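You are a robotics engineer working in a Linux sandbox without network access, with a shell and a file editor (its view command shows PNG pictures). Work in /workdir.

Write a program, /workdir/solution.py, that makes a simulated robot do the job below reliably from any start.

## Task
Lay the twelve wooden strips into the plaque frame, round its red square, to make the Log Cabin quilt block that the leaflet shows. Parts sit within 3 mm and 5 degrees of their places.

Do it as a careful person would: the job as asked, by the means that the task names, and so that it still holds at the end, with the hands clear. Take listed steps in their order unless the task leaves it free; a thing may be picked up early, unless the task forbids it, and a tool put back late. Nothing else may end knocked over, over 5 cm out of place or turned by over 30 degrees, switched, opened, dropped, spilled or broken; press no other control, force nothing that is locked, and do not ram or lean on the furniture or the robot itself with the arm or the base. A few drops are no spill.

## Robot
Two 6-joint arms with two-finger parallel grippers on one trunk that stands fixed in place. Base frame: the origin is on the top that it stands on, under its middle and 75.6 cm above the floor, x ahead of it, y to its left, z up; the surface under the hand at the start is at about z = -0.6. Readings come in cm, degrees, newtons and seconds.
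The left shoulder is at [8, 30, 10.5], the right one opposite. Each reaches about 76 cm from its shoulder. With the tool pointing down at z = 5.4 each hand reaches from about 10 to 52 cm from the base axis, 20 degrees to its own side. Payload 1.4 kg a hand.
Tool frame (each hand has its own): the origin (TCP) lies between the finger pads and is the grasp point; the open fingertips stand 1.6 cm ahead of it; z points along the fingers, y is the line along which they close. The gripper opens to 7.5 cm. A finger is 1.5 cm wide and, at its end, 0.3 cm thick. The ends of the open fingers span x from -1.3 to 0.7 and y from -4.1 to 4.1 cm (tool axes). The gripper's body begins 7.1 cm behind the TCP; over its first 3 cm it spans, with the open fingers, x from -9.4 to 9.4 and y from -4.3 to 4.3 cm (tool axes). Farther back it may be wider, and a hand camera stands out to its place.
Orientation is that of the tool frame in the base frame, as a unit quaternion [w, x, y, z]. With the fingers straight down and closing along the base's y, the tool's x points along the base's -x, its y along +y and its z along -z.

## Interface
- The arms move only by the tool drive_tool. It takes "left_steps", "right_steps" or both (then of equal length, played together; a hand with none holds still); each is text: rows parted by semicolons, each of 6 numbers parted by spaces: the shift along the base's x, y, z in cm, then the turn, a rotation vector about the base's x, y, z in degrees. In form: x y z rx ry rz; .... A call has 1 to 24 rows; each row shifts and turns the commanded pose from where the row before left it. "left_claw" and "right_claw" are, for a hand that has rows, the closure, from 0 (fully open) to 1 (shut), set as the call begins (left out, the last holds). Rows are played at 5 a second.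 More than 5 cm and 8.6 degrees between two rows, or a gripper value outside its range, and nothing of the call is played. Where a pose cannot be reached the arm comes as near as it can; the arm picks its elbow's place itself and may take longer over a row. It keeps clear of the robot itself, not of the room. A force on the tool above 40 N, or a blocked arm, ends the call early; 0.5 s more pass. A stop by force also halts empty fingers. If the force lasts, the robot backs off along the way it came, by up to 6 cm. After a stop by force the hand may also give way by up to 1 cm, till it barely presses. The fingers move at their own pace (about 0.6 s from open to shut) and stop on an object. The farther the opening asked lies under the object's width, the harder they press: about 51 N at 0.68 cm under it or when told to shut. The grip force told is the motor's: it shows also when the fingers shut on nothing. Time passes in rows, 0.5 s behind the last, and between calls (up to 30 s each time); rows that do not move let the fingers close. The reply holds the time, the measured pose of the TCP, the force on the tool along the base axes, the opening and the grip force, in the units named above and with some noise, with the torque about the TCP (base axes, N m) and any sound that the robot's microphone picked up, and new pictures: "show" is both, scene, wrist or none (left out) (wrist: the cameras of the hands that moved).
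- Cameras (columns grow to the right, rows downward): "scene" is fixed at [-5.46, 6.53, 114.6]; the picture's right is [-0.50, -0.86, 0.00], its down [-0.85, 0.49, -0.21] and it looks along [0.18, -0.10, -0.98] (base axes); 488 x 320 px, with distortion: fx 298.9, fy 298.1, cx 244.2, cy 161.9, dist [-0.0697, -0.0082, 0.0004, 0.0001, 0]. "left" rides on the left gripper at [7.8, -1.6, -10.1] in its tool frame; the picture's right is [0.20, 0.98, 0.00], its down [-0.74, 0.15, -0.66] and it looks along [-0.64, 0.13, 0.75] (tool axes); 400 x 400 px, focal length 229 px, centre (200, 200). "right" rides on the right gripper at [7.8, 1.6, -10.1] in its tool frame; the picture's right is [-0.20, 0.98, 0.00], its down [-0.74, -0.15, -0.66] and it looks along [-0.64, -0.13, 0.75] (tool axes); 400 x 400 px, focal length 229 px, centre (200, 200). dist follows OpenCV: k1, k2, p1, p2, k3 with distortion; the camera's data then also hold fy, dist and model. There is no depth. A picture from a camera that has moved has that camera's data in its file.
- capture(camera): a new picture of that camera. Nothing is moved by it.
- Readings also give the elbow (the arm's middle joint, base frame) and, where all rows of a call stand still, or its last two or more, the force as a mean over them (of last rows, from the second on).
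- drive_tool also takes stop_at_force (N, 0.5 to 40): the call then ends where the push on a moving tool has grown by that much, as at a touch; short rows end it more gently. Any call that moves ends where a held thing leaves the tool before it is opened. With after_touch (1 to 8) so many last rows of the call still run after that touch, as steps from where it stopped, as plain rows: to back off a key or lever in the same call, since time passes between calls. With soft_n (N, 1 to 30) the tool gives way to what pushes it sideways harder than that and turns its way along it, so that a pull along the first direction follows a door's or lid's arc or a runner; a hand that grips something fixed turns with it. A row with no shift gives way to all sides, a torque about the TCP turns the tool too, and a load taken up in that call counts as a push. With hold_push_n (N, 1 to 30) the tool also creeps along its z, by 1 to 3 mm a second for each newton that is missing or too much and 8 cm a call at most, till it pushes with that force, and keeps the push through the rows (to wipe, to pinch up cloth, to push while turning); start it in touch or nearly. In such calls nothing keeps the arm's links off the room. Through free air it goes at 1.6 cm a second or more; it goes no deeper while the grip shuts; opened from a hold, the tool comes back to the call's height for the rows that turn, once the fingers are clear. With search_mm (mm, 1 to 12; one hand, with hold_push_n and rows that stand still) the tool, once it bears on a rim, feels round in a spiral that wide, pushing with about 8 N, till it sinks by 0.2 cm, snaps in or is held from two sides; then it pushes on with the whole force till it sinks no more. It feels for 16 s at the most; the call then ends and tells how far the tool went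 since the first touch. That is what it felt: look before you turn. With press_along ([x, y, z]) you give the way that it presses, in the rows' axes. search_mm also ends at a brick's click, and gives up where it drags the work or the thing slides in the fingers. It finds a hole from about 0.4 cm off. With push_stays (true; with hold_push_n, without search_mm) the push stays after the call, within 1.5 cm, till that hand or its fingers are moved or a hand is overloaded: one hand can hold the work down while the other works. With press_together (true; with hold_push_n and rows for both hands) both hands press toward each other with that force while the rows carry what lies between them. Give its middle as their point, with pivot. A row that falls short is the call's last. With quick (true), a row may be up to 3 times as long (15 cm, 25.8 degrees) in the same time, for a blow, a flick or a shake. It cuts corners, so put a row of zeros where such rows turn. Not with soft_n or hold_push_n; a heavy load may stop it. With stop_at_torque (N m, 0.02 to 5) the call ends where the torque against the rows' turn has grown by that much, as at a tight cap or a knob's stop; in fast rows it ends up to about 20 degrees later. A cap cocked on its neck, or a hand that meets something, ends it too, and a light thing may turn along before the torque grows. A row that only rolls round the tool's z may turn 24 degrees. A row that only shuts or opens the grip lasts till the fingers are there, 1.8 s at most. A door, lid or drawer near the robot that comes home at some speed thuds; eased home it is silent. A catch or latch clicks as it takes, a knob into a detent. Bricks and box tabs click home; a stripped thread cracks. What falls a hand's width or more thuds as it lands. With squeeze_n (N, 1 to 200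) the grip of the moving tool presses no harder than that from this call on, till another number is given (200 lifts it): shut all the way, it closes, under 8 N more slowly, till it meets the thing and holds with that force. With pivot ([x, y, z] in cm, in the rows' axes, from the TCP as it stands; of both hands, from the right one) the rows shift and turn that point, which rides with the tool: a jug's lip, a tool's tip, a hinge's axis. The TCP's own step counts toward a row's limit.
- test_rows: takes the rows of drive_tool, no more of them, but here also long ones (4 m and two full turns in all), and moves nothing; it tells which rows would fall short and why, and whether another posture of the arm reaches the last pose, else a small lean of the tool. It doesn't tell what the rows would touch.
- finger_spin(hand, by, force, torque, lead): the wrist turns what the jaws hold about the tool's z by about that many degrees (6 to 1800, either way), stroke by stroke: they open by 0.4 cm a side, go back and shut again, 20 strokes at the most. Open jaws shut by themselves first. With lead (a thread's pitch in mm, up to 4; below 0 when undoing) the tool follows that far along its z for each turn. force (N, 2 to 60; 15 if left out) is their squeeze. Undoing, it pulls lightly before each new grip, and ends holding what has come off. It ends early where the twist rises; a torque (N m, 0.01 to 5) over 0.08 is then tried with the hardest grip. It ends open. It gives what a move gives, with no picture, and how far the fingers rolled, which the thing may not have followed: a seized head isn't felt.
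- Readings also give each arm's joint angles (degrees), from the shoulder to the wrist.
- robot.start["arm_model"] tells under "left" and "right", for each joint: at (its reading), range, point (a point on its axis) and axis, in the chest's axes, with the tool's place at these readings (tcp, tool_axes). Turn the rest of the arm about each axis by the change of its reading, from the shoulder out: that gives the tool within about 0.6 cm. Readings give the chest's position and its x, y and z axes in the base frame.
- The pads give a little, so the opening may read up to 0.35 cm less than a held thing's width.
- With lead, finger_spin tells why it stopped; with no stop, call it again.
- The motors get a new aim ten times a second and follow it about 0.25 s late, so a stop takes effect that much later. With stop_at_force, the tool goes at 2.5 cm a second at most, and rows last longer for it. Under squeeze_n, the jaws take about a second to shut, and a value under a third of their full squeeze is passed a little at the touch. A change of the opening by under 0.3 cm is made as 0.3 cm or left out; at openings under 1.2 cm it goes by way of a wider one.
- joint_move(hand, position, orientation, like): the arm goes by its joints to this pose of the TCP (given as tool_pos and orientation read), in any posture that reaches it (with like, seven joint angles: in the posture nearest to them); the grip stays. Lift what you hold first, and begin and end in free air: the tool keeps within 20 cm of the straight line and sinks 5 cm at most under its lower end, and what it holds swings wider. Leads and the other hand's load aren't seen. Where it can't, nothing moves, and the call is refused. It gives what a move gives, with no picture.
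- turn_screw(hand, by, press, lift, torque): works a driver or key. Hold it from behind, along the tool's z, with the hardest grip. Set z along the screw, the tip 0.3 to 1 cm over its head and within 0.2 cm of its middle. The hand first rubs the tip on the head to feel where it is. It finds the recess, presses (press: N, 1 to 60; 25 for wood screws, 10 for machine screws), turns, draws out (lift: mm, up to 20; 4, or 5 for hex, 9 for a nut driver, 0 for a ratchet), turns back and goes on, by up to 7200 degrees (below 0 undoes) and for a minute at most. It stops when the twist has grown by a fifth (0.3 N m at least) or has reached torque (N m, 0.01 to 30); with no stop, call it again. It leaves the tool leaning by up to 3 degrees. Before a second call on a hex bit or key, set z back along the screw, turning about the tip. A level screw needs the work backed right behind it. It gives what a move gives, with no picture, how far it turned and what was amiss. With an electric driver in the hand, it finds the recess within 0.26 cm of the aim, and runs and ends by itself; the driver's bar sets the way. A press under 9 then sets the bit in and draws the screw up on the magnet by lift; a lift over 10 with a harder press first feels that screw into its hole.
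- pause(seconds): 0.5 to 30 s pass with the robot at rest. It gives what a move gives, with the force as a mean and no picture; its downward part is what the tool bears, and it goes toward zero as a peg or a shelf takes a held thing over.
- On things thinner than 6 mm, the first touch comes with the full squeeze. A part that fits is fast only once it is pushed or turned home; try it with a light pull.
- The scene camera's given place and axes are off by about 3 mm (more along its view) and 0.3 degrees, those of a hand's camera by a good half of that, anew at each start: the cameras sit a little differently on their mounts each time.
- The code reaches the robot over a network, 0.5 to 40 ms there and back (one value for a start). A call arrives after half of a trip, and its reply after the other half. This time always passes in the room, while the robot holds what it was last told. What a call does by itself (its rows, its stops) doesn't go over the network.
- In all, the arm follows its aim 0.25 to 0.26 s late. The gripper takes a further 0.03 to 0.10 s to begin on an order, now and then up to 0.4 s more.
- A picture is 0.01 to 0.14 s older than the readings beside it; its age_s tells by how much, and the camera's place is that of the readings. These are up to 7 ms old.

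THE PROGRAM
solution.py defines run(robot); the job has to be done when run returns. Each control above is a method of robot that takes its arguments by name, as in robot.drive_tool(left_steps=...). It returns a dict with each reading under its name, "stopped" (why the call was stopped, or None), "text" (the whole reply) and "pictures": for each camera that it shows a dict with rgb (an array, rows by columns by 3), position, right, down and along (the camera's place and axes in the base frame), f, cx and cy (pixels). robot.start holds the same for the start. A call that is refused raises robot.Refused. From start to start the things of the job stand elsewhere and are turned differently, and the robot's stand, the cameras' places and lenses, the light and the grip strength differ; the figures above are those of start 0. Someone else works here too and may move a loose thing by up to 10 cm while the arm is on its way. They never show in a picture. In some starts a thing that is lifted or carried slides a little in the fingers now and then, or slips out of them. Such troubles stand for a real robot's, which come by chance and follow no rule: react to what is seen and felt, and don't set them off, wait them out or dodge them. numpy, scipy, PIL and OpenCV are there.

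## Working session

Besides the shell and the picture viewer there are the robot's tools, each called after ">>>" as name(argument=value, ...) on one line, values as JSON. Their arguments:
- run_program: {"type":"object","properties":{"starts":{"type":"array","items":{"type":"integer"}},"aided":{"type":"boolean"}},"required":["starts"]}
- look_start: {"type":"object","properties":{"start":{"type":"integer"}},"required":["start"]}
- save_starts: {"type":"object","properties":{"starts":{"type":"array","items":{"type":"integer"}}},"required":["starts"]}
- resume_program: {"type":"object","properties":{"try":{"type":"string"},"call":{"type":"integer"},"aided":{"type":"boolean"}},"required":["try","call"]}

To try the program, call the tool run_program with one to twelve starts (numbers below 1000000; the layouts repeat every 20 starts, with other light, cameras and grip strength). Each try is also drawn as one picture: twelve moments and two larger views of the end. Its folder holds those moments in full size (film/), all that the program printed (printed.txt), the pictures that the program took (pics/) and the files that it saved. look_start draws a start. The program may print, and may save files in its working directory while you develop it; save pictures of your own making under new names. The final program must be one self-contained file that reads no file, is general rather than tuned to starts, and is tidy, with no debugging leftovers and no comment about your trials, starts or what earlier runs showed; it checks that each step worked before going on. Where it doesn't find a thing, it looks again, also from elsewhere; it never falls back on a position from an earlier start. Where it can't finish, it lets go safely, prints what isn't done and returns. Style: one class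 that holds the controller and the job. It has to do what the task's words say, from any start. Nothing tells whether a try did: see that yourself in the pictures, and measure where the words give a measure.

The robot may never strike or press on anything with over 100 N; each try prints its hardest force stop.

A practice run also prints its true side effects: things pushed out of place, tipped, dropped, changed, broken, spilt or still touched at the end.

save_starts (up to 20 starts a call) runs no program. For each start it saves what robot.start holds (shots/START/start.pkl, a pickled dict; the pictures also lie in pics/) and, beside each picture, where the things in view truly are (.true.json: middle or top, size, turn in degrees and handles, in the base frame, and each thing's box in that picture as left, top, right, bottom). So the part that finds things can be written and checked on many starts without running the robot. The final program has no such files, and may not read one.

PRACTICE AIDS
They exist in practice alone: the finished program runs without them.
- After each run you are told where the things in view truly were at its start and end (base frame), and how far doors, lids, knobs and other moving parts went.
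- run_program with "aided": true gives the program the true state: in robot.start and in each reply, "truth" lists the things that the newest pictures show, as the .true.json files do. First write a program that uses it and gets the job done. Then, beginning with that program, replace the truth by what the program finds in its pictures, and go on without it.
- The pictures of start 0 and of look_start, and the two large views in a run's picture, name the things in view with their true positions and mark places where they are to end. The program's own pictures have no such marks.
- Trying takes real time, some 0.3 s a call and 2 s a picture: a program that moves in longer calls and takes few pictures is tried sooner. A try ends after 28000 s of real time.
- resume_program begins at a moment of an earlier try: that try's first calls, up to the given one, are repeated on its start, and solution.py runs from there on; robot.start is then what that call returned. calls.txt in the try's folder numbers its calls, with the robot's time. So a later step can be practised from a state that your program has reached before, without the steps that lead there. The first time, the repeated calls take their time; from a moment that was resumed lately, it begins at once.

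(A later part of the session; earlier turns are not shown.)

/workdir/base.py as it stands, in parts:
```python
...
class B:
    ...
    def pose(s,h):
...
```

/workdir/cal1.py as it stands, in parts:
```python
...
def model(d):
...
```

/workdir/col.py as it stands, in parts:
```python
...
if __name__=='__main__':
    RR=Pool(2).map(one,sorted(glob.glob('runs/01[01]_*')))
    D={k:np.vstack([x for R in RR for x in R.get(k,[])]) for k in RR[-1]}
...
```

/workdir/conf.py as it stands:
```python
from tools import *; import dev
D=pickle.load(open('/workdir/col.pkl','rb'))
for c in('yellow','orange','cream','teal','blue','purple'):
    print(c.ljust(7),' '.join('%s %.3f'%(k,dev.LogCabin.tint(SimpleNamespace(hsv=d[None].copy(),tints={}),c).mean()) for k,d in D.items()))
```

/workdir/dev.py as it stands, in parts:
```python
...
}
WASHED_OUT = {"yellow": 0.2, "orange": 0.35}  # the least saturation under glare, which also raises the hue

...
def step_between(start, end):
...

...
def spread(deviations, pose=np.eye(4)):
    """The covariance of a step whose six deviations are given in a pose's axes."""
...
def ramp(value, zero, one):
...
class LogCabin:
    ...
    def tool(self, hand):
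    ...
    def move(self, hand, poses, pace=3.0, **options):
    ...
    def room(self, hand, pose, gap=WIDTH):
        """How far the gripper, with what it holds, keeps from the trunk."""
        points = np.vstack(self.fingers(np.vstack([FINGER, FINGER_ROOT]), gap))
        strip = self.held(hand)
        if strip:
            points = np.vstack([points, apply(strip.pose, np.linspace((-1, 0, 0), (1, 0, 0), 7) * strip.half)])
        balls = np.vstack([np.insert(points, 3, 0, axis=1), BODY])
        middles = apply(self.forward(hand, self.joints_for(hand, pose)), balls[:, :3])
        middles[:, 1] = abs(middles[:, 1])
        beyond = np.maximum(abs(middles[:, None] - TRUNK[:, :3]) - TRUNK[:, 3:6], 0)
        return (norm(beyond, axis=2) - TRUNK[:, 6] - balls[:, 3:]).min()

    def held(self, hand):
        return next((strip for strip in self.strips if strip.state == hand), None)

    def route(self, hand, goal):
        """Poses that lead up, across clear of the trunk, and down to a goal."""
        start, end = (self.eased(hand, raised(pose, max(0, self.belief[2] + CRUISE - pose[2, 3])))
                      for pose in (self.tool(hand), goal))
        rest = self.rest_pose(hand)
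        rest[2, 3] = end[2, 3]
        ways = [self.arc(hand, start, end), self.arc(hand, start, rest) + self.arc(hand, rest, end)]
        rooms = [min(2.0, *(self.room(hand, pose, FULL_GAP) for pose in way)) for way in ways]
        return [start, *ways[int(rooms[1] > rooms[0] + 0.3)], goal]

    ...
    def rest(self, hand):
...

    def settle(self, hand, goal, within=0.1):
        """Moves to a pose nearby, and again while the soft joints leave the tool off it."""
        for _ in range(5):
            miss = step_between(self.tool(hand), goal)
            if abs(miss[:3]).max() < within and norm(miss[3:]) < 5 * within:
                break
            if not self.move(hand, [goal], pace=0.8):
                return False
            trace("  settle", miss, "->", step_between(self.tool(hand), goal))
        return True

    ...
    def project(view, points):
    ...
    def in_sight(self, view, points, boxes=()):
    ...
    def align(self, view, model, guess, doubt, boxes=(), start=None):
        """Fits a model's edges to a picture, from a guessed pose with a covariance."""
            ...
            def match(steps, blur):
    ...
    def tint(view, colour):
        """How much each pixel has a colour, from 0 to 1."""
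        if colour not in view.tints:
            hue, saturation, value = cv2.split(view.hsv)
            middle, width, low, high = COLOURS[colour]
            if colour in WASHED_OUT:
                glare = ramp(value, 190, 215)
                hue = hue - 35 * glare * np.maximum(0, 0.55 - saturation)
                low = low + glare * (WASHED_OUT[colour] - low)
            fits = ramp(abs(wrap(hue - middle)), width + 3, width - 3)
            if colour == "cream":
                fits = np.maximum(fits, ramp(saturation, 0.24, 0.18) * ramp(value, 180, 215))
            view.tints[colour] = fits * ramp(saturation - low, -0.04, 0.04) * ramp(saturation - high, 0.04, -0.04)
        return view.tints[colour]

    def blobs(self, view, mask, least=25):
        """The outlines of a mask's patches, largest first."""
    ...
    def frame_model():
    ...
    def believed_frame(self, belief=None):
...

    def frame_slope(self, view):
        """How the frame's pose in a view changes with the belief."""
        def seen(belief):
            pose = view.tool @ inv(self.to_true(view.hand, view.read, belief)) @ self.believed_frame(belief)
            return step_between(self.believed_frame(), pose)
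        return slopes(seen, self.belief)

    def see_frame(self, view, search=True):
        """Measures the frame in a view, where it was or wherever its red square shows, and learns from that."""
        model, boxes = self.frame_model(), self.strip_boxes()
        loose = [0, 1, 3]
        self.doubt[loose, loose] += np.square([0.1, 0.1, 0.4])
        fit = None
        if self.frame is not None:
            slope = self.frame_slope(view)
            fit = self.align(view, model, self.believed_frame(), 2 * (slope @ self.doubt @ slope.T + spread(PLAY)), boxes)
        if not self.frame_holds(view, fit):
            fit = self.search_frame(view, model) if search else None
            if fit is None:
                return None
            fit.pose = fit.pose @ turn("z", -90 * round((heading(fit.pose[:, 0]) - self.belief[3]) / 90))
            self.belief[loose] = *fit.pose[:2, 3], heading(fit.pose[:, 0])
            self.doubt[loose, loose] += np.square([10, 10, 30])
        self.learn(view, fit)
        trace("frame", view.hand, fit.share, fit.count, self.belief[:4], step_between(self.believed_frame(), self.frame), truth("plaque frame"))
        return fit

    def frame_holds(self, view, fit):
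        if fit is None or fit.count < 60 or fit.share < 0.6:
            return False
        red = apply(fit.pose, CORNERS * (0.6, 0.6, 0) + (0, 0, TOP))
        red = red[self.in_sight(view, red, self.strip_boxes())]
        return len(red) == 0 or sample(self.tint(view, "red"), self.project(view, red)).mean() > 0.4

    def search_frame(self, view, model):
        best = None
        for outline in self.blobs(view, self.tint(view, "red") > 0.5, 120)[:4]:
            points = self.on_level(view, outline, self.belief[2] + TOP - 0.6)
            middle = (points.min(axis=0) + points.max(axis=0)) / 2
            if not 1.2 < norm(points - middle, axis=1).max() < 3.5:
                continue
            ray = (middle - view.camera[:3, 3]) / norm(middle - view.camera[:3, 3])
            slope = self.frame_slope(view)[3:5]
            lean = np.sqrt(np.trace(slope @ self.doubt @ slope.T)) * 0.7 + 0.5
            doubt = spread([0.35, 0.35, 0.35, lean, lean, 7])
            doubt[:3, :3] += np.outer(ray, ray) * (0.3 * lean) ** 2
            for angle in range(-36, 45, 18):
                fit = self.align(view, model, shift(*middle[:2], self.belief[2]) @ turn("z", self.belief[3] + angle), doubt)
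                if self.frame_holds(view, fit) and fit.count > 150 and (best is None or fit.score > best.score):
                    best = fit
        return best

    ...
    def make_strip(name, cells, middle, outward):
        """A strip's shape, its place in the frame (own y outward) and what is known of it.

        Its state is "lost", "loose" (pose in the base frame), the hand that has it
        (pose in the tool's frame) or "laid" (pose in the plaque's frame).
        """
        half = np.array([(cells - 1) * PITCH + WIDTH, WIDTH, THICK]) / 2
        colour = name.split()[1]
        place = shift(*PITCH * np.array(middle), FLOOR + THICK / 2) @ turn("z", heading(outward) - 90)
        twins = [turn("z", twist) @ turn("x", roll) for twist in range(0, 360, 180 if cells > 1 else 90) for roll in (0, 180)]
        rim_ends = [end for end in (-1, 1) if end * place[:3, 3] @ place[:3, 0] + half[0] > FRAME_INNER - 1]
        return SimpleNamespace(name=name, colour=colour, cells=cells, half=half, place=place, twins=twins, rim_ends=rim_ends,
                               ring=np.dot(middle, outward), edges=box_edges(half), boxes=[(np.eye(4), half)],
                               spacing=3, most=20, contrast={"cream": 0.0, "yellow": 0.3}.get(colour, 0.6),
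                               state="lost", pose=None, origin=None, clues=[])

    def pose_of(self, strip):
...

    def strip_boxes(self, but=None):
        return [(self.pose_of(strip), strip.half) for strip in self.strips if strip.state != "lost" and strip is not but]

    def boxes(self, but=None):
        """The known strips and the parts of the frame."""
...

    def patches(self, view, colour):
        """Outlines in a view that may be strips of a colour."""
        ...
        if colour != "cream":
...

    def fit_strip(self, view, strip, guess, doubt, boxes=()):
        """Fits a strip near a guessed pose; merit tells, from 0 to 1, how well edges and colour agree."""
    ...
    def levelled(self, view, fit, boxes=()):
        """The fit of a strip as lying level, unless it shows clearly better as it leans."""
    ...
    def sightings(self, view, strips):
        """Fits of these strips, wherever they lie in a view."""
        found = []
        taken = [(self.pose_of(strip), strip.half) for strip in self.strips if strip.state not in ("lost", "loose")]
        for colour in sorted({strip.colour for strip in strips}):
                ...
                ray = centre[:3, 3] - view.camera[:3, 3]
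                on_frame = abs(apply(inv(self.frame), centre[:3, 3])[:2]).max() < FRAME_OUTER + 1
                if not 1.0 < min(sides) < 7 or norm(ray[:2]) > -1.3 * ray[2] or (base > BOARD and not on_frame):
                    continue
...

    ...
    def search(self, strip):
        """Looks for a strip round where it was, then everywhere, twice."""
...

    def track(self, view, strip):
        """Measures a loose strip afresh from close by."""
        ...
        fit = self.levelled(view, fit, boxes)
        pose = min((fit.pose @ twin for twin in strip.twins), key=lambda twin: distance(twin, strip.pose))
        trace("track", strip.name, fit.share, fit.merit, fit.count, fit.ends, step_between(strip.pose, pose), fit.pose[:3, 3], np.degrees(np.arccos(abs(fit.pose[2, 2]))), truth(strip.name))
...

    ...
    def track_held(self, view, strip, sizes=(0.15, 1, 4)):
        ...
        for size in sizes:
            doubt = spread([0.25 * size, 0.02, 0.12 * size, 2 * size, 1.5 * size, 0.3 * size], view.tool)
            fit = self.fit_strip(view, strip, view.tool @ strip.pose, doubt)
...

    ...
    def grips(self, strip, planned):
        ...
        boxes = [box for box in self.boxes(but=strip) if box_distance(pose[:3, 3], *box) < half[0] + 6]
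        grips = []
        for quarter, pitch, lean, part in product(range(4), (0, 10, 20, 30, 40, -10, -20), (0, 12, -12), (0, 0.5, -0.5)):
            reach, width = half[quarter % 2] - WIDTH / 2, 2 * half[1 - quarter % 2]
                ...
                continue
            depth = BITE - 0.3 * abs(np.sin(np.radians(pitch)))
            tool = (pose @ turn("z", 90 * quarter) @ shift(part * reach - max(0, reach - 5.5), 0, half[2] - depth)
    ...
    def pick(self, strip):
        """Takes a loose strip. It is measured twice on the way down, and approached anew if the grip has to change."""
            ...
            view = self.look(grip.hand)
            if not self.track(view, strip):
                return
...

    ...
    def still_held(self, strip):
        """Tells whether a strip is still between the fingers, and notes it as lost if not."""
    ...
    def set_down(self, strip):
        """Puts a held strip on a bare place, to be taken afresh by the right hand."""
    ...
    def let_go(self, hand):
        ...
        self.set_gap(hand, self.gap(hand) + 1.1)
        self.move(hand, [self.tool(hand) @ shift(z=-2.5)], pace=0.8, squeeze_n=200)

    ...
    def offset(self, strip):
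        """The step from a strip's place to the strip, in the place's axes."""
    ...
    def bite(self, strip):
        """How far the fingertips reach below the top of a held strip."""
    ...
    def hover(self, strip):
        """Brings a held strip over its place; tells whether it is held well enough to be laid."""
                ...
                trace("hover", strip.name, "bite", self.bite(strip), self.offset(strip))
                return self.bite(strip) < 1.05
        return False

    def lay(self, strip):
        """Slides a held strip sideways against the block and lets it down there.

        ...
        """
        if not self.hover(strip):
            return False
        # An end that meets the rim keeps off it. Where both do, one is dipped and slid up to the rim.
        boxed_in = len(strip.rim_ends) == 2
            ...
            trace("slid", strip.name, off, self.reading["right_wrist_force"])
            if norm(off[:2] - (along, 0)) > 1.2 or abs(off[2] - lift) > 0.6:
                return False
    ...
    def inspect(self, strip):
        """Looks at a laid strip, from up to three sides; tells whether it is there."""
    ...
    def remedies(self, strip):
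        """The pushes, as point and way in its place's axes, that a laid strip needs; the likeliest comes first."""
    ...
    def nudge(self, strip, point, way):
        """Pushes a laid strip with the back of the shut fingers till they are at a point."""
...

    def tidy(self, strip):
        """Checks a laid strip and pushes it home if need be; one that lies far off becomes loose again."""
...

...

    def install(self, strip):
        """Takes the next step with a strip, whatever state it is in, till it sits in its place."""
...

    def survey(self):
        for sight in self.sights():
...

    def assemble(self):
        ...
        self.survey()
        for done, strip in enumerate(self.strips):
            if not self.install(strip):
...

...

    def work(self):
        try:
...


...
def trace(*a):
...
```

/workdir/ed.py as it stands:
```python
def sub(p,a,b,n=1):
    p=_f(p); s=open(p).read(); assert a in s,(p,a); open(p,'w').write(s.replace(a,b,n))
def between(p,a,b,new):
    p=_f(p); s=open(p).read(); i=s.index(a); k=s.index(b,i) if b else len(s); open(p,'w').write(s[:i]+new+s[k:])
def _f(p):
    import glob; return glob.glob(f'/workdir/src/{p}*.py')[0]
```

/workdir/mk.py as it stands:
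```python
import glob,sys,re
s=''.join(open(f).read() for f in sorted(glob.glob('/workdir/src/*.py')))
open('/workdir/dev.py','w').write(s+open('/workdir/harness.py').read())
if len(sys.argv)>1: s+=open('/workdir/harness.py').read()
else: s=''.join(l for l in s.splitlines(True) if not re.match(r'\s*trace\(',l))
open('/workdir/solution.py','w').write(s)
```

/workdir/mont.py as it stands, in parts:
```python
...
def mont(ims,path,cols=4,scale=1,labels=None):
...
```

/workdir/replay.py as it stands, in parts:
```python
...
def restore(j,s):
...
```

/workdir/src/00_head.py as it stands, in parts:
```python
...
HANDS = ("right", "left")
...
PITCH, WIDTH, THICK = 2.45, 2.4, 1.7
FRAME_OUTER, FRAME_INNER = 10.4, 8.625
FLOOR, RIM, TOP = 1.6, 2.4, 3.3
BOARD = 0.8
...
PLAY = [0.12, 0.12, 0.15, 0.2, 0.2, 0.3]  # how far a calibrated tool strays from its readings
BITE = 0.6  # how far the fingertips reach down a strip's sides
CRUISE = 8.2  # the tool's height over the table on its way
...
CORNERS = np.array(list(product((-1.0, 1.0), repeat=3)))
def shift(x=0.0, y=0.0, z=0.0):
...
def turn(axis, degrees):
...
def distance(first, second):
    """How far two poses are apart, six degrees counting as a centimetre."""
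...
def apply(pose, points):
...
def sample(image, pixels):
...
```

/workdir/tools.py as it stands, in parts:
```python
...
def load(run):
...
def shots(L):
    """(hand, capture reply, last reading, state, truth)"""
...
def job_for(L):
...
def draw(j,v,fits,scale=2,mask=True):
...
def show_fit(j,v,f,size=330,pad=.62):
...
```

```bash
cd /workdir && cat > /tmp/b.py <<'E'
import sys; sys.path.insert(0,'/workdir')
from tools import *
R=pickle.load(open('/workdir/depth.pkl','rb'))
for r in sorted([r for r in R],key=lambda r:-abs(r['E'][1:,2]+.05).max())[:14]: print(r['run'],r['name'],r['i'],r['hs'][:3],r['T'],r['E'][:,2])
T=np.array([r['T'][2] for r in R]); print(np.percentile(2.5-T,[0,5,25,50,75,95,100]))
for run in sorted({r['run'] for r in R}): print(run[4:],np.mean([r['E'][:,2] for r in R if r['run']==run],0),end=' ')
E
python3 /tmp/b.py
```

```text
011_start4 short orange [105, 106] [107, 108, 109] [-0.08 -0.08  2.  ] [-0.11 -0.15 -0.14 -0.13 -0.71]
012_start40 long orange [185, 186] [187, 188, 189] [-0.73  0.01  1.9 ] [-0.02 -0.13 -0.24 -0.25 -0.59]
012_start47 short teal [60, 61] [62, 63, 64] [ 0.23 -0.02  1.92] [0.48 0.45 0.13 0.01 0.  ]
012_start56 long purple [137, 138] [139, 140, 141] [-1.74  0.1   1.38] [0.15 0.44 0.15 0.14 0.13]
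012_start47 short cream [46, 47] [48, 49, 50] [-0.27  0.    2.34] [-0.37 -0.48 -0.36 -0.36 -0.35]
011_start17 short cream [45, 46] [47, 48, 49] [-0.26  0.05  2.28] [-0.34 -0.48 -0.27 -0.15 -0.15]
011_start4 long cream [54, 55] [56, 57, 58] [-0.16 -0.04  2.31] [-0.42 -0.47 -0.25 -0.26 -0.25]
011_start13 long cream [53, 54] [55, 56, 57] [-0.3 -0.1  2.2] [-0.48 -0.45 -0.11 -0.12 -0.12]
011_start13 short cream [46, 47] [48, 49, 50] [-0.28  0.04  2.24] [-0.42 -0.45 -0.35 -0.35 -0.35]
012_start54 long purple [121, 122] [123, 124, 126] [-1.66 -0.06  0.89] [0.14 0.33 0.19 0.19 0.19]
012_start55 short cream [49, 50] [51, 52, 53] [-0.15  0.04  2.26] [-0.32 -0.42 -0.25 -0.24 -0.24]
012_start49 long orange [106, 107] [108, 109, 110] [-0.45  0.    1.98] [0.26 0.31 0.21 0.12 0.12]
012_start47 long teal [66, 67] [68, 69, 70] [ 0.03 -0.11  1.82] [-0.07 -0.05 -0.05 -0.4  -0.17]
012_start47 long orange [120, 121] [122, 123, 124] [-0.63 -0.1   1.96] [-0.05 -0.17 -0.23 -0.4  -0.29]
[-0.13  0.24  0.46  0.57  0.66  0.79  1.61]
start1 [-0.11 -0.1  -0.06 -0.08 -0.08] start11 [-0.05 -0.06 -0.03 -0.08 -0.06] start12 [-0.07 -0.08 -0.04 -0.05 -0.06] start13 [-0.12 -0.12 -0.1  -0.13 -0.16] start17 [-0.07 -0.08 -0.02 -0.03 -0.05] start19 [-0.1  -0.04 -0.   -0.03 -0.04] start4 [-0.13 -0.14 -0.11 -0.13 -0.16] start6 [-0.08 -0.07 -0.01 -0.02 -0.02] start40 [-0.09 -0.1  -0.08 -0.1  -0.12] start42 [-0.11 -0.07 -0.02 -0.05 -0.02] start43 [-0.02 -0.04  0.01 -0.02 -0.04] start45 [-0.12 -0.15 -0.1  -0.1  -0.1 ] start47 [-0.07 -0.09 -0.12 -0.17 -0.15] start48 [-0.11 -0.13 -0.12 -0.12 -0.13] start49 [-0.02 -0.07 -0.01 -0.01 -0.01] start50 [-0.13 -0.11 -0.06 -0.07 -0.12] start54 [-0.03 -0.01  0.03  0.01 -0.  ] start55 [-0.08 -0.12 -0.1  -0.13 -0.12] start56 [-0.02  0.03  0.02 -0.03 -0.02] start58 [-0.13 -0.13 -0.09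 -0.13 -0.12] 
```

```bash
cd /workdir && export OMP_NUM_THREADS=1 OPENBLAS_NUM_THREADS=1 && cat >> /tmp/b.py <<'E'
import dev
print()
for n,*_ in dev.BLOCK: print(n.ljust(13),'true bite',np.percentile([2.5-r['T'][2] for r in R if r['name']==n],[0,10,50,90]),'E',np.mean([r['E'][:,2] for r in R if r['name']==n],0),np.std([r['E'][:,2] for r in R if r['name']==n],0))
E
python3 /tmp/b.py | tail -12
python3 - <<'E'
from ed import *
sub('40','spread([0.25 * size, 0.02, 0.12 * size, 2 * size, 1.5 * size, 0.3 * size], view.tool)','spread([0.25 * size, 0.02, 0.12 * size, 0.3, 1.5 * size, 0.15], view.tool)')
sub('20','''                hue = hue - 35 * glare * np.maximum(0, 0.55 - saturation)
''','''                hue = hue - 35 * glare * np.maximum(0, 0.55 - saturation)
                hue -= np.clip(hue - middle, 0, 22 * ramp(value, 235, 250))  # more so where red is clipped
''')
sub('00','"orange": 0.35}','"orange": 0.33}')
E
python3 mk.py dbg; python3 depth.py '01[12]_*'; python3 /tmp/b.py | head -8
```

```text
short cream   true bite [0.15 0.2  0.42 0.57] E [-0.27 -0.31 -0.19 -0.17 -0.17] [0.1  0.1  0.09 0.09 0.09]
long cream    true bite [0.19 0.25 0.39 0.61] E [-0.25 -0.26 -0.12 -0.12 -0.12] [0.13 0.12 0.07 0.07 0.07]
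short teal    true bite [0.38 0.4  0.55 0.8 ] E [ 0.01  0.01  0.   -0.02 -0.01] [0.15 0.13 0.06 0.06 0.06]
long teal     true bite [-0.13  0.37  0.58  0.69] E [-0.07 -0.08 -0.05 -0.13 -0.08] [0.1  0.08 0.07 0.11 0.06]
short yellow  true bite [0.38 0.46 0.56 0.63] E [-0.1  -0.11 -0.02 -0.05 -0.06] [0.07 0.06 0.06 0.08 0.06]
long yellow   true bite [0.2  0.4  0.54 0.63] E [-0.12 -0.1  -0.03 -0.05 -0.07] [0.08 0.1  0.08 0.08 0.07]
short blue    true bite [0.01 0.59 0.68 0.78] E [-0.03  0.02  0.01  0.01  0.01] [0.09 0.08 0.08 0.08 0.08]
long blue     true bite [0.52 0.58 0.71 0.81] E [-0.01  0.01 -0.   -0.06 -0.08] [0.06 0.06 0.08 0.1  0.07]
short orange  true bite [0.38 0.5  0.62 0.73] E [-0.04 -0.07 -0.06 -0.06 -0.09] [0.06 0.06 0.06 0.06 0.15]
long orange   true bite [0.43 0.44 0.51 0.64] E [-0.02 -0.07 -0.06 -0.1  -0.14] [0.11 0.12 0.12 0.13 0.15]
short purple  true bite [0.28 0.31 0.48 0.68] E [-0.07 -0.04 -0.04 -0.05 -0.06] [0.12 0.15 0.1  0.1  0.09]
long purple   true bite [0.03 0.28 0.57 1.13] E [-0.01 -0.01 -0.06 -0.07 -0.08] [0.09 0.19 0.14 0.17 0.16]
short  z mean [-0.14 -0.16 -0.09 -0.1  -0.09] sd [0.17 0.17 0.1  0.1  0.09] max [0.54 0.48 0.36 0.36 0.36] avg01 sd 0.16
short  x mean [0.05 0.07 0.03 0.03 0.03] sd [0.12 0.11 0.08 0.07 0.07] max [0.38 0.3  0.3  0.3  0.3 ] avg01 sd 0.11
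mid    z mean [-0.06 -0.04 -0.01 -0.03 -0.03] sd [0.09 0.1  0.08 0.09 0.08] max [0.37 0.26 0.2  0.36 0.23] avg01 sd 0.09
mid    x mean [-0.   -0.01 -0.01 -0.01 -0.01] sd [0.1  0.08 0.05 0.06 0.06] max [0.47 0.31 0.18 0.19 0.18] avg01 sd 0.09
long   z mean [-0.04 -0.05 -0.04 -0.05 -0.06] sd [0.1  0.14 0.11 0.12 0.12] max [0.37 0.44 0.35 0.4  0.39] avg01 sd 0.11
long   x mean [ 0.03 -0.03 -0.01 -0.01 -0.01] sd [0.1  0.09 0.06 0.06 0.06] max [0.28 0.26 0.19 0.19 0.19] avg01 sd 0.08
012_start47 short teal [60, 61] [62, 63, 64] [ 0.23 -0.02  1.92] [0.48 0.45 0.13 0.01 0.01]
012_start56 long purple [137, 138] [139, 140, 141] [-1.74  0.1   1.38] [0.15 0.44 0.34 0.34 0.34]
012_start47 short cream [46, 47] [48, 49, 50] [-0.27  0.    2.34] [-0.37 -0.48 -0.36 -0.36 -0.36]
011_start17 short cream [45, 46] [47, 48, 49] [-0.26  0.05  2.28] [-0.34 -0.48 -0.27 -0.16 -0.16]
011_start4 long cream [54, 55] [56, 57, 58] [-0.16 -0.04  2.31] [-0.42 -0.47 -0.26 -0.26 -0.25]
011_start13 long cream [53, 54] [55, 56, 57] [-0.3 -0.1  2.2] [-0.48 -0.45 -0.09 -0.09 -0.1 ]
011_start13 short cream [46, 47] [48, 49, 50] [-0.28  0.04  2.24] [-0.42 -0.45 -0.35 -0.35 -0.35]
012_start54 long purple [121, 122] [123, 124, 126] [-1.66 -0.06  0.89] [0.14 0.33 0.18 0.18 0.18]
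```

```bash
cd /workdir && export OMP_NUM_THREADS=1 OPENBLAS_NUM_THREADS=1 && rm -f /tmp/m.png; cat > /tmp/a.py <<'E'
import sys; sys.path.insert(0,'/workdir')
from tools import *
import dev
from replay import restore
dev.trace=lambda *a:None
ims=[]
for run,i,n in (('012_start56',138,'long purple'),('012_start54',122,'long purple'),('012_start50',129,'long purple'),('012_start47',61,'short teal')):
    L=load(run); S=shots(L); j=job_for(L)
    s=[x for x in j.strips if x.name==n][0]
    v=restore(j,S[i]); p0=s.pose
    f=j.fit_strip(v,s,s.pose,dev.spread([0.5, 0.5, 0.3, 8, 1 + 8 / s.cells, 4], s.pose),j.boxes(but=s)); f=j.levelled(v,f,j.boxes(but=s))
    g=j.fit_strip(v,s,s.pose,dev.spread([0.3, 0.3, 0.05, 1, .5, 2], s.pose),j.boxes(but=s))
    print(f.merit,f.count,f.score,dev.step_between(p0,f.pose),g.merit,g.count,g.score,dev.step_between(p0,g.pose))
    ims.append(np.hstack([show_fit(j,v,x,640,.53)[:640,170:470] if n!='short teal' else show_fit(j,v,x,640,1.)[:640,170:470] for x in (f,g)]))
mont(ims,'/tmp/m.png',2)
E
python3 /tmp/a.py
```

```text
0.7348926341585412 84 61.637286540273585 [ 0.07 -0.05  0.07 -0.28 -0.28 -0.15] 0.7325092414536206 84 61.318385301152325 [ 0.08 -0.04  0.03 -0.1  -0.16 -0.13]
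0.8665219704639432 54 46.46843383367595 [ 0.03  0.   -0.2   0.06  0.18 -0.06] 0.8619331528044764 54 46.39411190338735 [-0.02 -0.02 -0.01 -0.09  0.27 -0.2 ]
0.8082134076995412 68 54.10681215970153 [ 0.06  0.05 -0.3   1.19  2.35 -0.22] 0.7164185588082191 83 59.41214761198931 [ 0.07 -0.04 -0.   -0.05  0.16 -0.19]
0.7702174033395136 88 65.97072833756154 [ 0.14 -0.11  0.02 -0.13 -0.32 -0.6 ] 0.7830328451281985 88 68.298469293206 [ 0.14 -0.09 -0.    0.51  0.04 -0.47]
```

View /tmp/m.png

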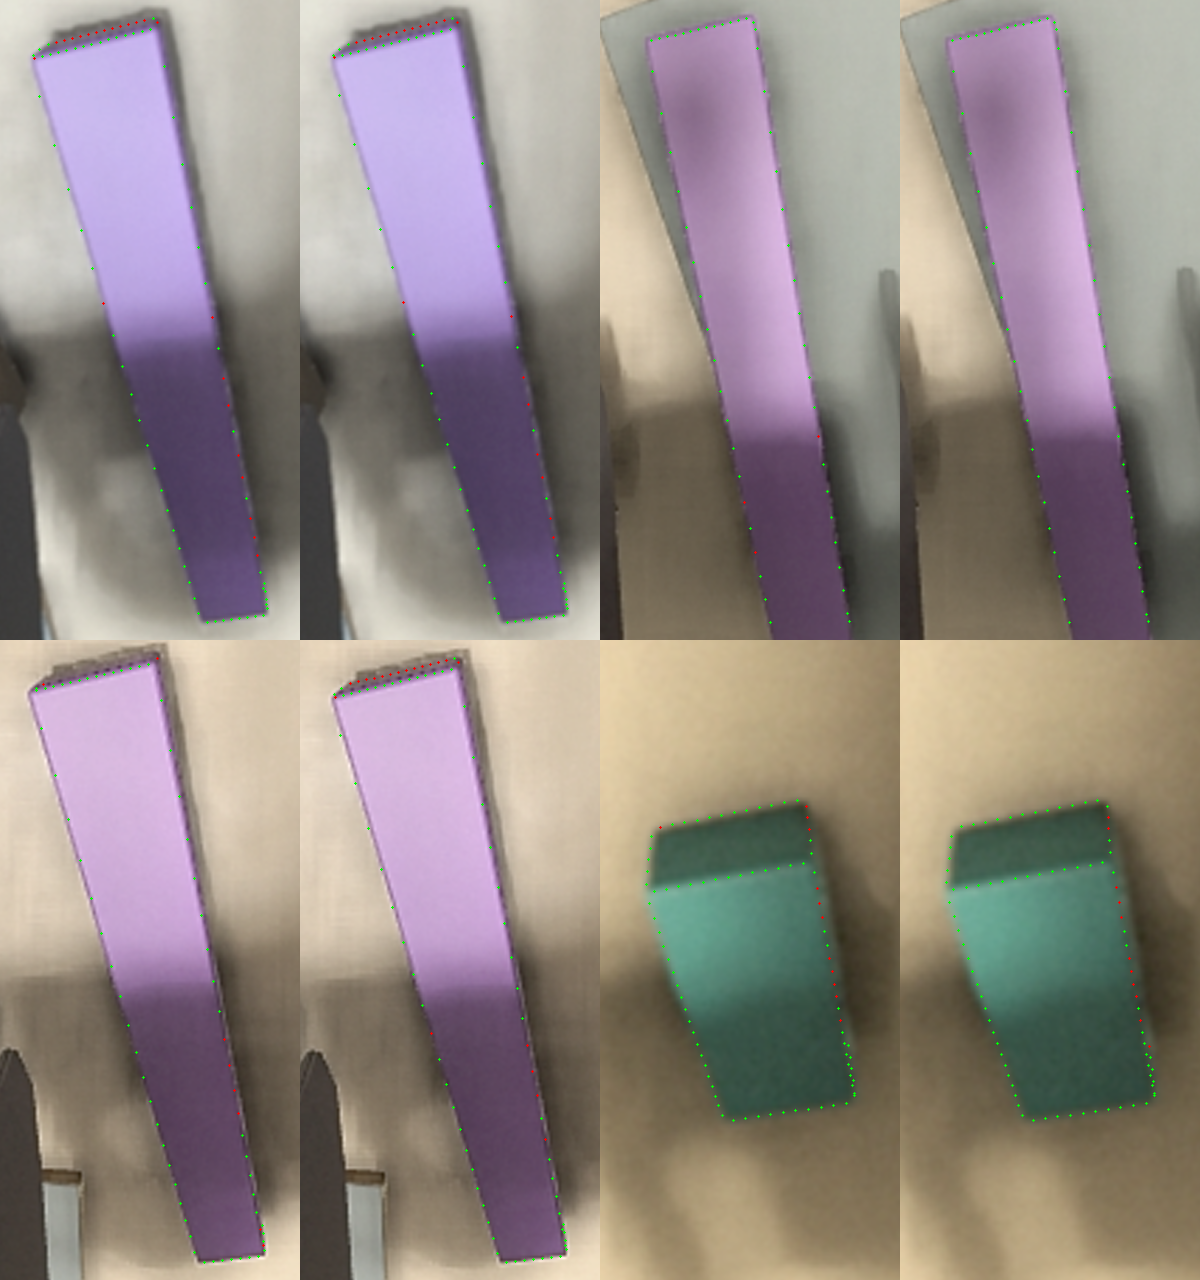

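```bash
cd /workdir && export OMP_NUM_THREADS=1 OPENBLAS_NUM_THREADS=1 && python3 - <<'E'
from ed import *
between('40','    def track(self, view, strip):','        pose = min((fit.pose @ twin','''    def track(self, view, strip, again=False):
        """Measures a loose strip from close by; again, it keeps its height and lean if they still fit."""
        boxes = self.boxes(but=strip)
        fit = again and self.fit_strip(view, strip, strip.pose, spread([0.3, 0.3, 0.05, 1, 0.5, 2], strip.pose), boxes)
        if not fit or fit.merit < 0.62:
            fit = self.fit_strip(view, strip, strip.pose, spread([0.5, 0.5, 0.3, 8, 1 + 8 / strip.cells, 4], strip.pose), boxes)
            if fit.merit < 0.8:
                others = [other for other in self.sightings(view, [strip]) if other.strip is strip and other.merit > 0.7]
                fit = max([fit] + others, key=lambda other: other.merit)
            fit = self.levelled(view, fit, boxes)
''')
sub('50','if not self.track(view, strip):','if not self.track(view, strip, again=stage == 1):')
E
python3 mk.py dbg; python3 depth.py '01[12]_*'; python3 /tmp/b.py | (head -8; tail -12)
```

```text
short  z mean [-0.14 -0.15 -0.08 -0.09 -0.09] sd [0.17 0.16 0.1  0.1  0.09] max [0.54 0.52 0.35 0.34 0.34] avg01 sd 0.16
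short  x mean [0.05 0.06 0.03 0.03 0.03] sd [0.12 0.11 0.07 0.07 0.07] max [0.38 0.35 0.29 0.29 0.28] avg01 sd 0.11
mid    z mean [-0.06 -0.05 -0.01 -0.03 -0.03] sd [0.09 0.08 0.07 0.09 0.07] max [0.37 0.28 0.18 0.36 0.23] avg01 sd 0.09
mid    x mean [-0.   -0.01 -0.01 -0.01 -0.01] sd [0.1  0.08 0.05 0.06 0.05] max [0.47 0.3  0.15 0.16 0.16] avg01 sd 0.09
long   z mean [-0.04 -0.04 -0.05 -0.06 -0.06] sd [0.1  0.1  0.1  0.11 0.11] max [0.37 0.36 0.34 0.4  0.39] avg01 sd 0.10
long   x mean [ 0.03 -0.03 -0.01 -0.01 -0.01] sd [0.1  0.08 0.06 0.06 0.07] max [0.28 0.22 0.25 0.25 0.24] avg01 sd 0.08
012_start47 short teal [60, 61] [62, 63, 64] [ 0.23 -0.02  1.92] [0.48 0.48 0.13 0.01 0.01]
011_start1 long cream [52, 53] [54, 55, 56] [-0.31 -0.07  2.09] [-0.54 -0.52 -0.22 -0.22 -0.21]
011_start13 long cream [53, 54] [55, 56, 57] [-0.3 -0.1  2.2] [-0.48 -0.47 -0.09 -0.1  -0.1 ]
011_start4 long cream [54, 55] [56, 57, 58] [-0.16 -0.04  2.31] [-0.42 -0.43 -0.25 -0.26 -0.25]
011_start13 short cream [46, 47] [48, 49, 50] [-0.28  0.04  2.24] [-0.42 -0.43 -0.35 -0.34 -0.34]
012_start58 long cream [52, 53] [54, 55, 56] [-0.32  0.    2.25] [-0.45 -0.42 -0.21 -0.21 -0.2 ]
012_start49 long orange [106, 107] [108, 109, 110] [-0.45  0.    1.98] [0.26 0.3  0.21 0.19 0.19]
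012_start47 short cream [46, 47] [48, 49, 50] [-0.27  0.    2.34] [-0.37 -0.4  -0.34 -0.34 -0.33]
```

```bash
cd /workdir && export OMP_NUM_THREADS=1 OPENBLAS_NUM_THREADS=1 && cp -r src src_012 && python3 - <<'E'
from ed import *
sub('10','def settle(self, hand, goal, within=0.1):','def settle(self, hand, goal, within, **options):')
sub('10','if not self.move(hand, [goal], pace=0.8):','if not self.move(hand, [goal], pace=0.8, **options):')
sub('50','self.move(hand, [self.tool(hand) @ shift(z=-2.5)], pace=0.8, squeeze_n=200)','self.settle(hand, self.tool(hand) @ shift(z=-2.8), 0.6, squeeze_n=200)')
sub('50','''        grips = []
        for quarter''','''        bite = BITE + 0.15 * (strip.colour == "cream")  # a pale strip blooms, so it seems higher than it is
        grips = []
        for quarter''')
sub('50','depth = BITE - 0.3','depth = bite - 0.3')
sub('00','''BITE = 0.6  # how far the fingertips reach down a strip's sides''','''BITE, DEEPEST_BITE = 0.6, 1.05  # how far the fingertips reach down a strip's sides''')
sub('60','return self.bite(strip) < 1.05','return self.bite(strip) < DEEPEST_BITE')
sub('60','''> 1.2 or abs(off[2] - lift) > 0.6:''','''> 1.2 or abs(off[2] - lift) > 0.5 or self.bite(strip) > DEEPEST_BITE + 0.1:''')
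sub('30','''        model, boxes = self.frame_model(), self.strip_boxes()
        loose''','''        model = self.frame_model()
        model.boxes += [(strip.pose, strip.half) for strip in self.strips_in("laid")]
        boxes = [(self.pose_of(strip), strip.half) for strip in self.strips_in("loose", *HANDS)]
        loose''')
sub('30','self.search_frame(view, model) if search else None','self.search_frame(view, model, boxes)')
sub('30','def see_frame(self, view, search=True):','def see_frame(self, view):')
sub('30','def search_frame(self, view, model):','def search_frame(self, view, model, boxes):')
sub('30','''                fit = self.align(view, model, shift(*middle[:2], self.belief[2]) @ turn("z", self.belief[3] + angle), doubt)
                if self.frame_holds(view, fit) and''','''                guess = shift(*middle[:2], self.belief[2]) @ turn("z", self.belief[3] + angle)
                fit = self.align(view, model, guess, doubt, boxes)
                if self.frame_holds(view, fit, boxes) and''')
sub('30','if not self.frame_holds(view, fit):','if not self.frame_holds(view, fit, boxes):')
sub('30','def frame_holds(self, view, fit):','def frame_holds(self, view, fit, boxes):')
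sub('30','self.in_sight(view, red, self.strip_boxes())','self.in_sight(view, red, boxes)')
between('40','    def strip_boxes(','    def patches(','''    def strips_in(self, *states):
        return [strip for strip in self.strips if strip.state in states]

    def boxes(self, but=None):
        """The known strips and the parts of the frame."""
        strips = [strip for strip in self.strips if strip.state != "lost" and strip is not but]
        return ([(self.pose_of(strip), strip.half) for strip in strips]
                + [(self.frame @ place, half) for place, half in self.frame_model().boxes])

''')
sub('40','''for strip in self.strips if strip.state not in ("lost", "loose")]''','''for strip in self.strips_in("laid", *HANDS)]''')
between('10','    def held(self, hand):','    def route(','')
sub('10','''        strip = self.held(hand)
        if strip:
''','''        for strip in self.strips_in(hand):
''')
E
grep -n "self.held(\|strip_boxes" src/*.py col.py
```

```text
src/90_job.py:42:            if self.held(hand):
src/90_job.py:43:                self.set_down(self.held(hand))
col.py:14:            P=P[j.in_sight(v,P,j.strip_boxes(but=s))&(np.linalg.norm(P-v.camera[:3,3],axis=1)<25)]
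col.py:16:        a=rng.uniform(-9,9,6); P=dev.apply(j.frame@dev.turn('z',90*rng.integers(4)),np.c_[a,0*a+9.5,0*a+2.4]); P=P[j.in_sight(v,P,j.strip_boxes())&(np.linalg.norm(P-v.camera[:3,3],axis=1)<25)]
```

```bash
cd /workdir && export OMP_NUM_THREADS=1 OPENBLAS_NUM_THREADS=1 && sed -i 's/strip_boxes/boxes/' col.py && python3 - <<'E'
from ed import *
between('60','    def tidy(self, strip):',None,'''    def near_place(self, strip, aside=2.0, above=1.2, degrees=30):
        off = self.offset(strip)
        return norm(off[:2]) < aside and off[2] < above and abs(off[3:]).max() < degrees

    def tidy(self, strip):
        """Checks a laid strip and pushes it home if need be; one that is beyond that becomes loose again."""
        for attempt in range(5):
            if not self.inspect(strip):
                return
            if not (self.near_place(strip) if attempt < 4 else self.near_place(strip, 0.7, 0.25, 10)):
                strip.state, strip.pose = "loose", self.pose_of(strip)
                return
            pushes = self.remedies(strip)
            if not pushes or attempt == 4:
                break
            self.nudge(strip, *pushes[attempt % len(pushes)])
        strip.checked = True

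''')
between('90','    def install(self, strip):','    def survey(self):','''    def deliver(self, strip):
        """Lays a held strip or puts it aside. After trouble on the frame, the block is checked anew."""
        trouble = self.over_frame(strip.origin)
        if strip.state == "right" and not trouble:
            trouble = self.hover(strip) and not self.lay(strip)
        if strip.state in HANDS and self.still_held(strip):
            self.set_down(strip)
        if trouble and strip.state == "loose":
            for outer in self.strips_in("laid")[-4:]:
                outer.checked = False

    def advance(self, strip):
        """Takes the next step with a strip, whatever state it is in; tells whether to go on."""
        trace("STEP", strip.name, strip.state)
        if strip.state == "lost":
            if not self.search(strip):
                return False
            if self.near_place(strip):
                strip.state, strip.pose = "laid", inv(self.frame) @ strip.pose
        elif strip.state == "loose":
            self.pick(strip)
        elif strip.state == "laid":
            self.tidy(strip)
        elif self.still_held(strip):
            self.deliver(strip)
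        strip.steps += 1
        return strip.steps < 40

''')
between('90','        for done, strip in enumerate','    def work(self):','''        while unchecked := [strip for strip in self.strips if not strip.checked]:
            if not self.advance(unchecked[0]):
                return unchecked
        # A last look at the whole block.
        return [strip for strip in self.strips if not self.inspect(strip) or self.remedies(strip)]

    def clear_hands(self):
        for strip in self.strips_in(*HANDS):
            self.set_down(strip)
        for hand in HANDS:
            self.rest(hand)

''')
sub('60','''        if not self.hover(strip):
            return False
        # An end''','''        # An end''')
sub('60','"""Slides a held strip sideways against the block and lets it down there.','"""Slides a hovering strip sideways against the block and lets it down there.')
sub('40','origin=None, clues=[])','origin=None, clues=[], steps=0, checked=False)')
sub('40','''                on_frame = abs(apply(inv(self.frame), centre[:3, 3])[:2]).max() < FRAME_OUTER + 1
''','')
sub('40','(base > BOARD and not on_frame)','(base > BOARD and not self.over_frame(centre))')
sub('30','''    def frame_slope(self, view):''','''    def over_frame(self, pose):
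        return abs(apply(inv(self.frame), pose[:3, 3])[:2]).max() < FRAME_OUTER + 1

    def frame_slope(self, view):''')
E
python3 mk.py dbg; cat > sf.py <<'E'
"""frame search with strips laid: corrupt the belief in real pictures"""
from tools import *; import dev,re; from dev import *; from replay import restore
from multiprocessing import Pool
def one(d):
    cv2.setNumThreads(1); dev.trace=lambda *a:None; L=load(d); S=shots(L); j=job_for(L); R=[]; rng=np.random.default_rng(0)
    ids=[int(m[1]) for l in open(d+'/trace.txt') if (m:=re.match(r'\[c\d+ p(\d+)\] frame right',l))]
    for i in ids[::7]:
        v=restore(j,S[i]); f=j.see_frame(v)
        if f is None: print('fail',d,i); continue
        F=inv(v.tool)@j.frame
        v=restore(j,S[i]); a=rng.uniform(0,7); m=rng.choice([2.45,4.9,rng.uniform(1,10)]); 
        if m in(2.45,4.9): a=np.radians(j.belief[3]+90*rng.integers(4))
        j.belief[:2]+=m*np.array([np.cos(a),np.sin(a)]); j.frame=j.believed_frame(); g=j.see_frame(v)
        R.append((d[5:],i,len(j.strips_in('laid')),m,f.share,-1 if g is None else distance(F,inv(v.tool)@j.frame)))
    return R
if __name__=='__main__':
    R=sum(Pool(2).map(one,sorted(glob.glob('runs/'+sys.argv[1]))),[])
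    print(len(R),'min share',min(r[4] for r in R),'none',[r[:3] for r in R if r[5]<0],'wrong',[r for r in R if r[5]>.5])
E
time python3 sf.py '012_*'
```

```text
118 min share 0.7587514059118384 none [('012_start40', 63, 2), ('012_start40', 216, 11), ('012_start40', 223, 12), ('012_start40', 230, 12), ('012_start42', 102, 8), ('012_start42', 129, 12), ('012_start43', 66, 2), ('012_start43', 128, 10), ('012_start43', 139, 12), ('012_start43', 146, 12), ('012_start45', 62, 2), ('012_start45', 105, 8), ('012_start45', 132, 12), ('012_start45', 139, 12), ('012_start47', 157, 12), ('012_start48', 142, 12), ('012_start49', 135, 11), ('012_start49', 142, 12), ('012_start49', 149, 12), ('012_start50', 106, 8), ('012_start50', 119, 10), ('012_start50', 133, 11), ('012_start54', 62, 2), ('012_start54', 128, 11), ('012_start54', 135, 12), ('012_start54', 142, 12), ('012_start55', 67, 2), ('012_start55', 140, 11), ('012_start56', 140, 11), ('012_start56', 158, 12), ('012_start58', 68, 2), ('012_start58', 115, 8), ('012_start58', 128, 10), ('012_start58', 151, 11), ('012_start58', 158, 12), ('012_start58', 165, 12)] wrong [('012_start40', 203, 11, np.float64(6.538466003331285), np.float64(0.9106581474403337), np.float64(6.492385054093685)), ('012_start47', 138, 11, np.float64(2.45), np.float64(0.9252441107019539), np.float64(2.329879133849008)), ('012_start49', 117, 10, np.float64(4.9), np.float64(0.7979002978809671), np.float64(5.430162547304595)), ('012_start54', 104, 8, np.float64(8.768610301148978), np.float64(0.9202489538968884), np.float64(0.5429182169128941)), ('012_start55', 113, 8, np.float64(4.9), np.float64(0.8791367718403271), np.float64(5.2398144381267375))]
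real	0m20.886s
user	0m38.177s
sys	0m1.144s
```

```bash
cd /workdir && export OMP_NUM_THREADS=1 OPENBLAS_NUM_THREADS=1
rm -f /tmp/m.png; cat > /tmp/a.py <<'E'
import sys; sys.path.insert(0,'/workdir')
from tools import *
import dev
from replay import restore
dev.trace=lambda *a:None
ims=[]
for run,i in (('012_start40',63),('012_start40',216),('012_start40',223),('012_start42',102),('012_start43',139),('012_start43',146),('012_start40',203),('012_start47',138),('012_start49',117),('012_start55',113)):
    L=load(run); S=shots(L); j=job_for(L)
    v=restore(j,S[i]); f=j.see_frame(v); print(f.count,round(f.share,2),[int(cv2.contourArea(o)) for o in j.blobs(v,j.tint(v,'red')>.5,120)])
    ims.append(cv2.resize(draw(j,v,[f],1),(320,320),interpolation=cv2.INTER_AREA))
mont(ims,'/tmp/m.png',5)
E
python3 /tmp/a.py
```

```text
328 0.94 [211]
83 0.92 [981]
135 0.96 [1446]
125 0.92 [1495]
123 0.94 [1774]
130 0.9 [1601]
203 0.91 [1829]
160 0.93 []
153 0.8 [665]
126 0.88 [1472]
```

View /tmp/m.png

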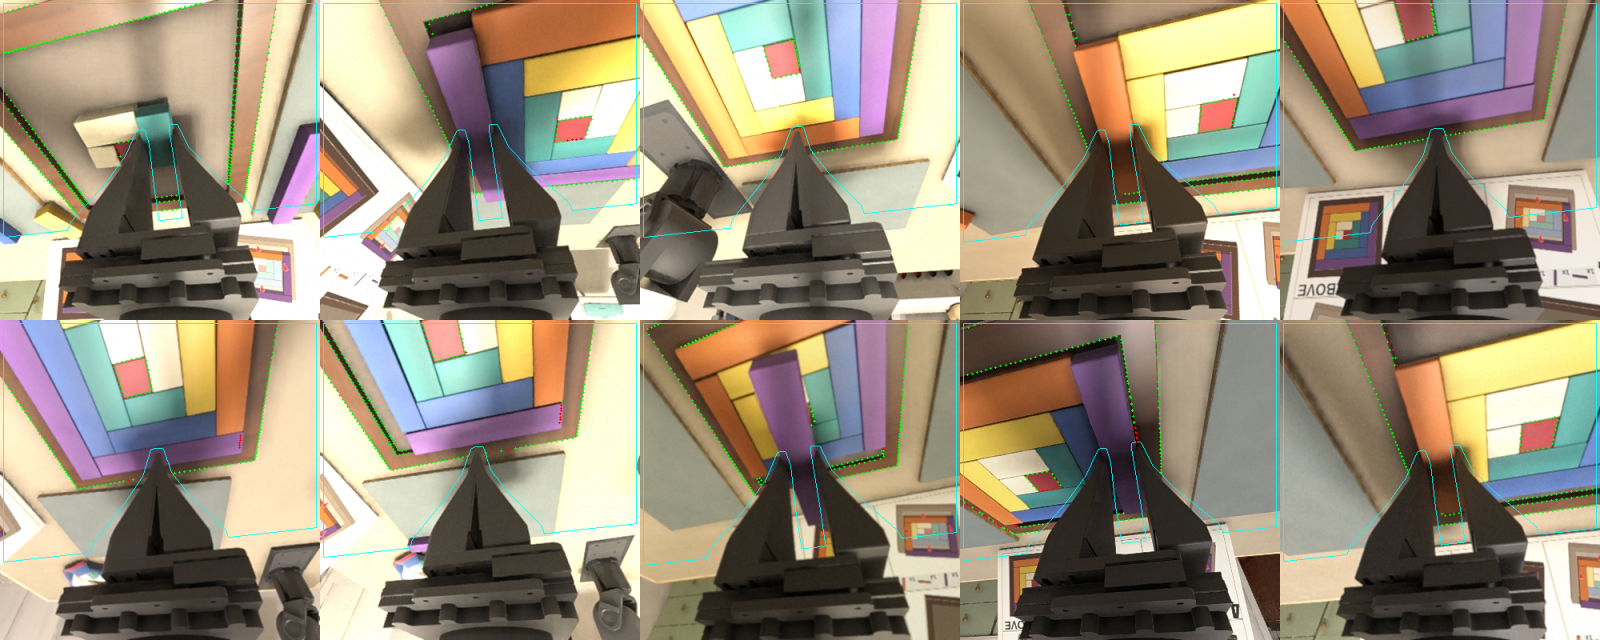

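```bash
cd /workdir && export OMP_NUM_THREADS=1 OPENBLAS_NUM_THREADS=1 && python3 - <<'E'
from ed import *
between('30','    def frame_holds(','    def search_frame(','''    def frame_holds(self, view, fit, boxes):
        """Tells whether a fit of the frame agrees with the edges, and with the colours of what lies in it."""
        def amiss(colour, place):
            points = apply(fit.pose @ place, CORNERS * (0.6, 0.6, 0) + (0, 0, THICK / 2))
            points = points[self.in_sight(view, points, boxes)]
            return len(points) > 0 and sample(self.tint(view, colour), self.project(view, points)).mean() < 0.4

        return (fit is not None and fit.count >= 60 and fit.share > 0.6 and not amiss("red", shift(z=FLOOR + THICK / 2))
                and sum(amiss(strip.colour, strip.pose) for strip in self.strips_in("laid")) < 3)

''')
sub('30','''                if self.frame_holds(view, fit, boxes) and fit.count > 150 and (best is None or fit.score > best.score):
                    best = fit
        return best''','''                if self.frame_holds(view, fit, boxes) and fit.count > least:
                    fits.append(fit)
        return max(fits, key=lambda fit: fit.score, default=None)''')
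sub('30','''        best = None
        for outline in self.blobs(view, self.tint(view, "red")''','''        fits, least = [], 150 - 6 * len(self.strips_in("laid"))  # laid strips hide some of its edges
        for outline in self.blobs(view, self.tint(view, "red")''')
E
python3 mk.py dbg; python3 sf.py '012_*'; python3 col.py; sed -i "s#runs/01\[01\]_#runs/01[012]_#" col.py; python3 col.py && python3 conf.py; python3 replay.py '012_*' track,held,laid; python3 sv.py 012
```

```text
118 min share 0.7587514059118384 none [('012_start40', 63, 2), ('012_start40', 216, 11), ('012_start43', 66, 2), ('012_start45', 62, 2), ('012_start54', 62, 2), ('012_start55', 67, 2), ('012_start55', 140, 11), ('012_start56', 140, 11), ('012_start58', 68, 2)] wrong [('012_start40', 203, 11, np.float64(6.538466003331285), np.float64(0.9106581474403337), np.float64(6.492385054093685)), ('012_start47', 138, 11, np.float64(2.45), np.float64(0.9252441107019539), np.float64(2.329879133849008))]
yellow  frame 0.000 cream 0.010 table 0.005 teal 0.000 yellow 0.992 blue 0.000 orange 0.036 purple 0.000
orange  frame 0.051 cream 0.001 table 0.008 teal 0.000 yellow 0.403 blue 0.000 orange 0.991 purple 0.000
cream   frame 0.015 cream 0.998 table 0.958 teal 0.003 yellow 0.085 blue 0.004 orange 0.030 purple 0.008
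teal    frame 0.002 cream 0.000 table 0.000 teal 0.996 yellow 0.000 blue 0.000 orange 0.000 purple 0.000
blue    frame 0.001 cream 0.000 table 0.000 teal 0.000 yellow 0.000 blue 0.992 orange 0.000 purple 0.000
purple  frame 0.005 cream 0.001 table 0.003 teal 0.002 yellow 0.000 blue 0.004 orange 0.002 purple 0.994
track 352 fail 1 merit [0.   0.69 0.72 0.75 0.8  0.84] |e| p50/90/100 [0.09 0.09 0.08 0.47 0.27 0.27] [0.3  0.31 0.39 2.16 1.52 0.79] [ 4.55  0.72  1.5  28.66 28.17  3.52]
[('012_start43', 58, 'short teal', 22, 15), ('012_start43', 59, 'short teal', 22, 16), ('012_start47', 45, 'short cream', 0, 7)]
held 603 fail 1 merit [0.27 0.48 0.55 0.6  0.69 0.79] |e| p50/90/100 [0.02 0.01 0.04 0.04 0.23 0.03] [0.06 0.02 0.12 0.12 0.82 0.11] [0.27 0.04 0.42 0.29 1.91 0.28]
 vs first [0.02 0.01 0.05 0.76 0.29 0.08] [0.05 0.03 0.13 2.07 1.03 0.33] [0.08 0.04 0.24 3.21 1.85 0.51]
laid 314 fail 3 merit [0.   0.72 0.77 0.81 0.87 0.92] |e| p50/90/100 [0.06 0.05 0.02 0.03 0.01 0.26] [0.2  0.1  0.04 0.08 0.03 1.18] [ 0.54  0.51  0.45  1.37  2.77 14.04]
short cream   best true [0.89 0.92 0.96 0.97] false [0.89 0.82 0.79 0.73]
long cream    best true [0.91 0.92 0.94 0.96] false [0.91 0.76 0.65 0.64]
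short teal    best true [0.84 0.86 0.89 0.92] false [0.6  0.56 0.52 0.48]
long teal     best true [0.87 0.87 0.9  0.94] false [0.93 0.93 0.88 0.37]
short yellow  best true [0.86 0.86 0.89 0.93] false [0.48 0.48 0.47 0.44]
long yellow   best true [0.87 0.93 0.93 0.95] false [0.51 0.43 0.38 0.31]
short blue    best true [0.85 0.87 0.89 0.94] false [0.49 0.49 0.48 0.47]
long blue     best true [0.9  0.9  0.94 0.96] false [0.35]
short orange  best true [0.95 0.96 0.96 0.96] false [0.73 0.72 0.68 0.58]
long orange   best true [0.72 0.83 0.89 0.93] false [0.92 0.91 0.48 0.47]
short purple  best true [0.87 0.88 0.91 0.92] false [0.86 0.48 0.47 0.47]
long purple   best true [0.89 0.9  0.9  0.92] false [0.84 0.49 0.48 0.47]
```

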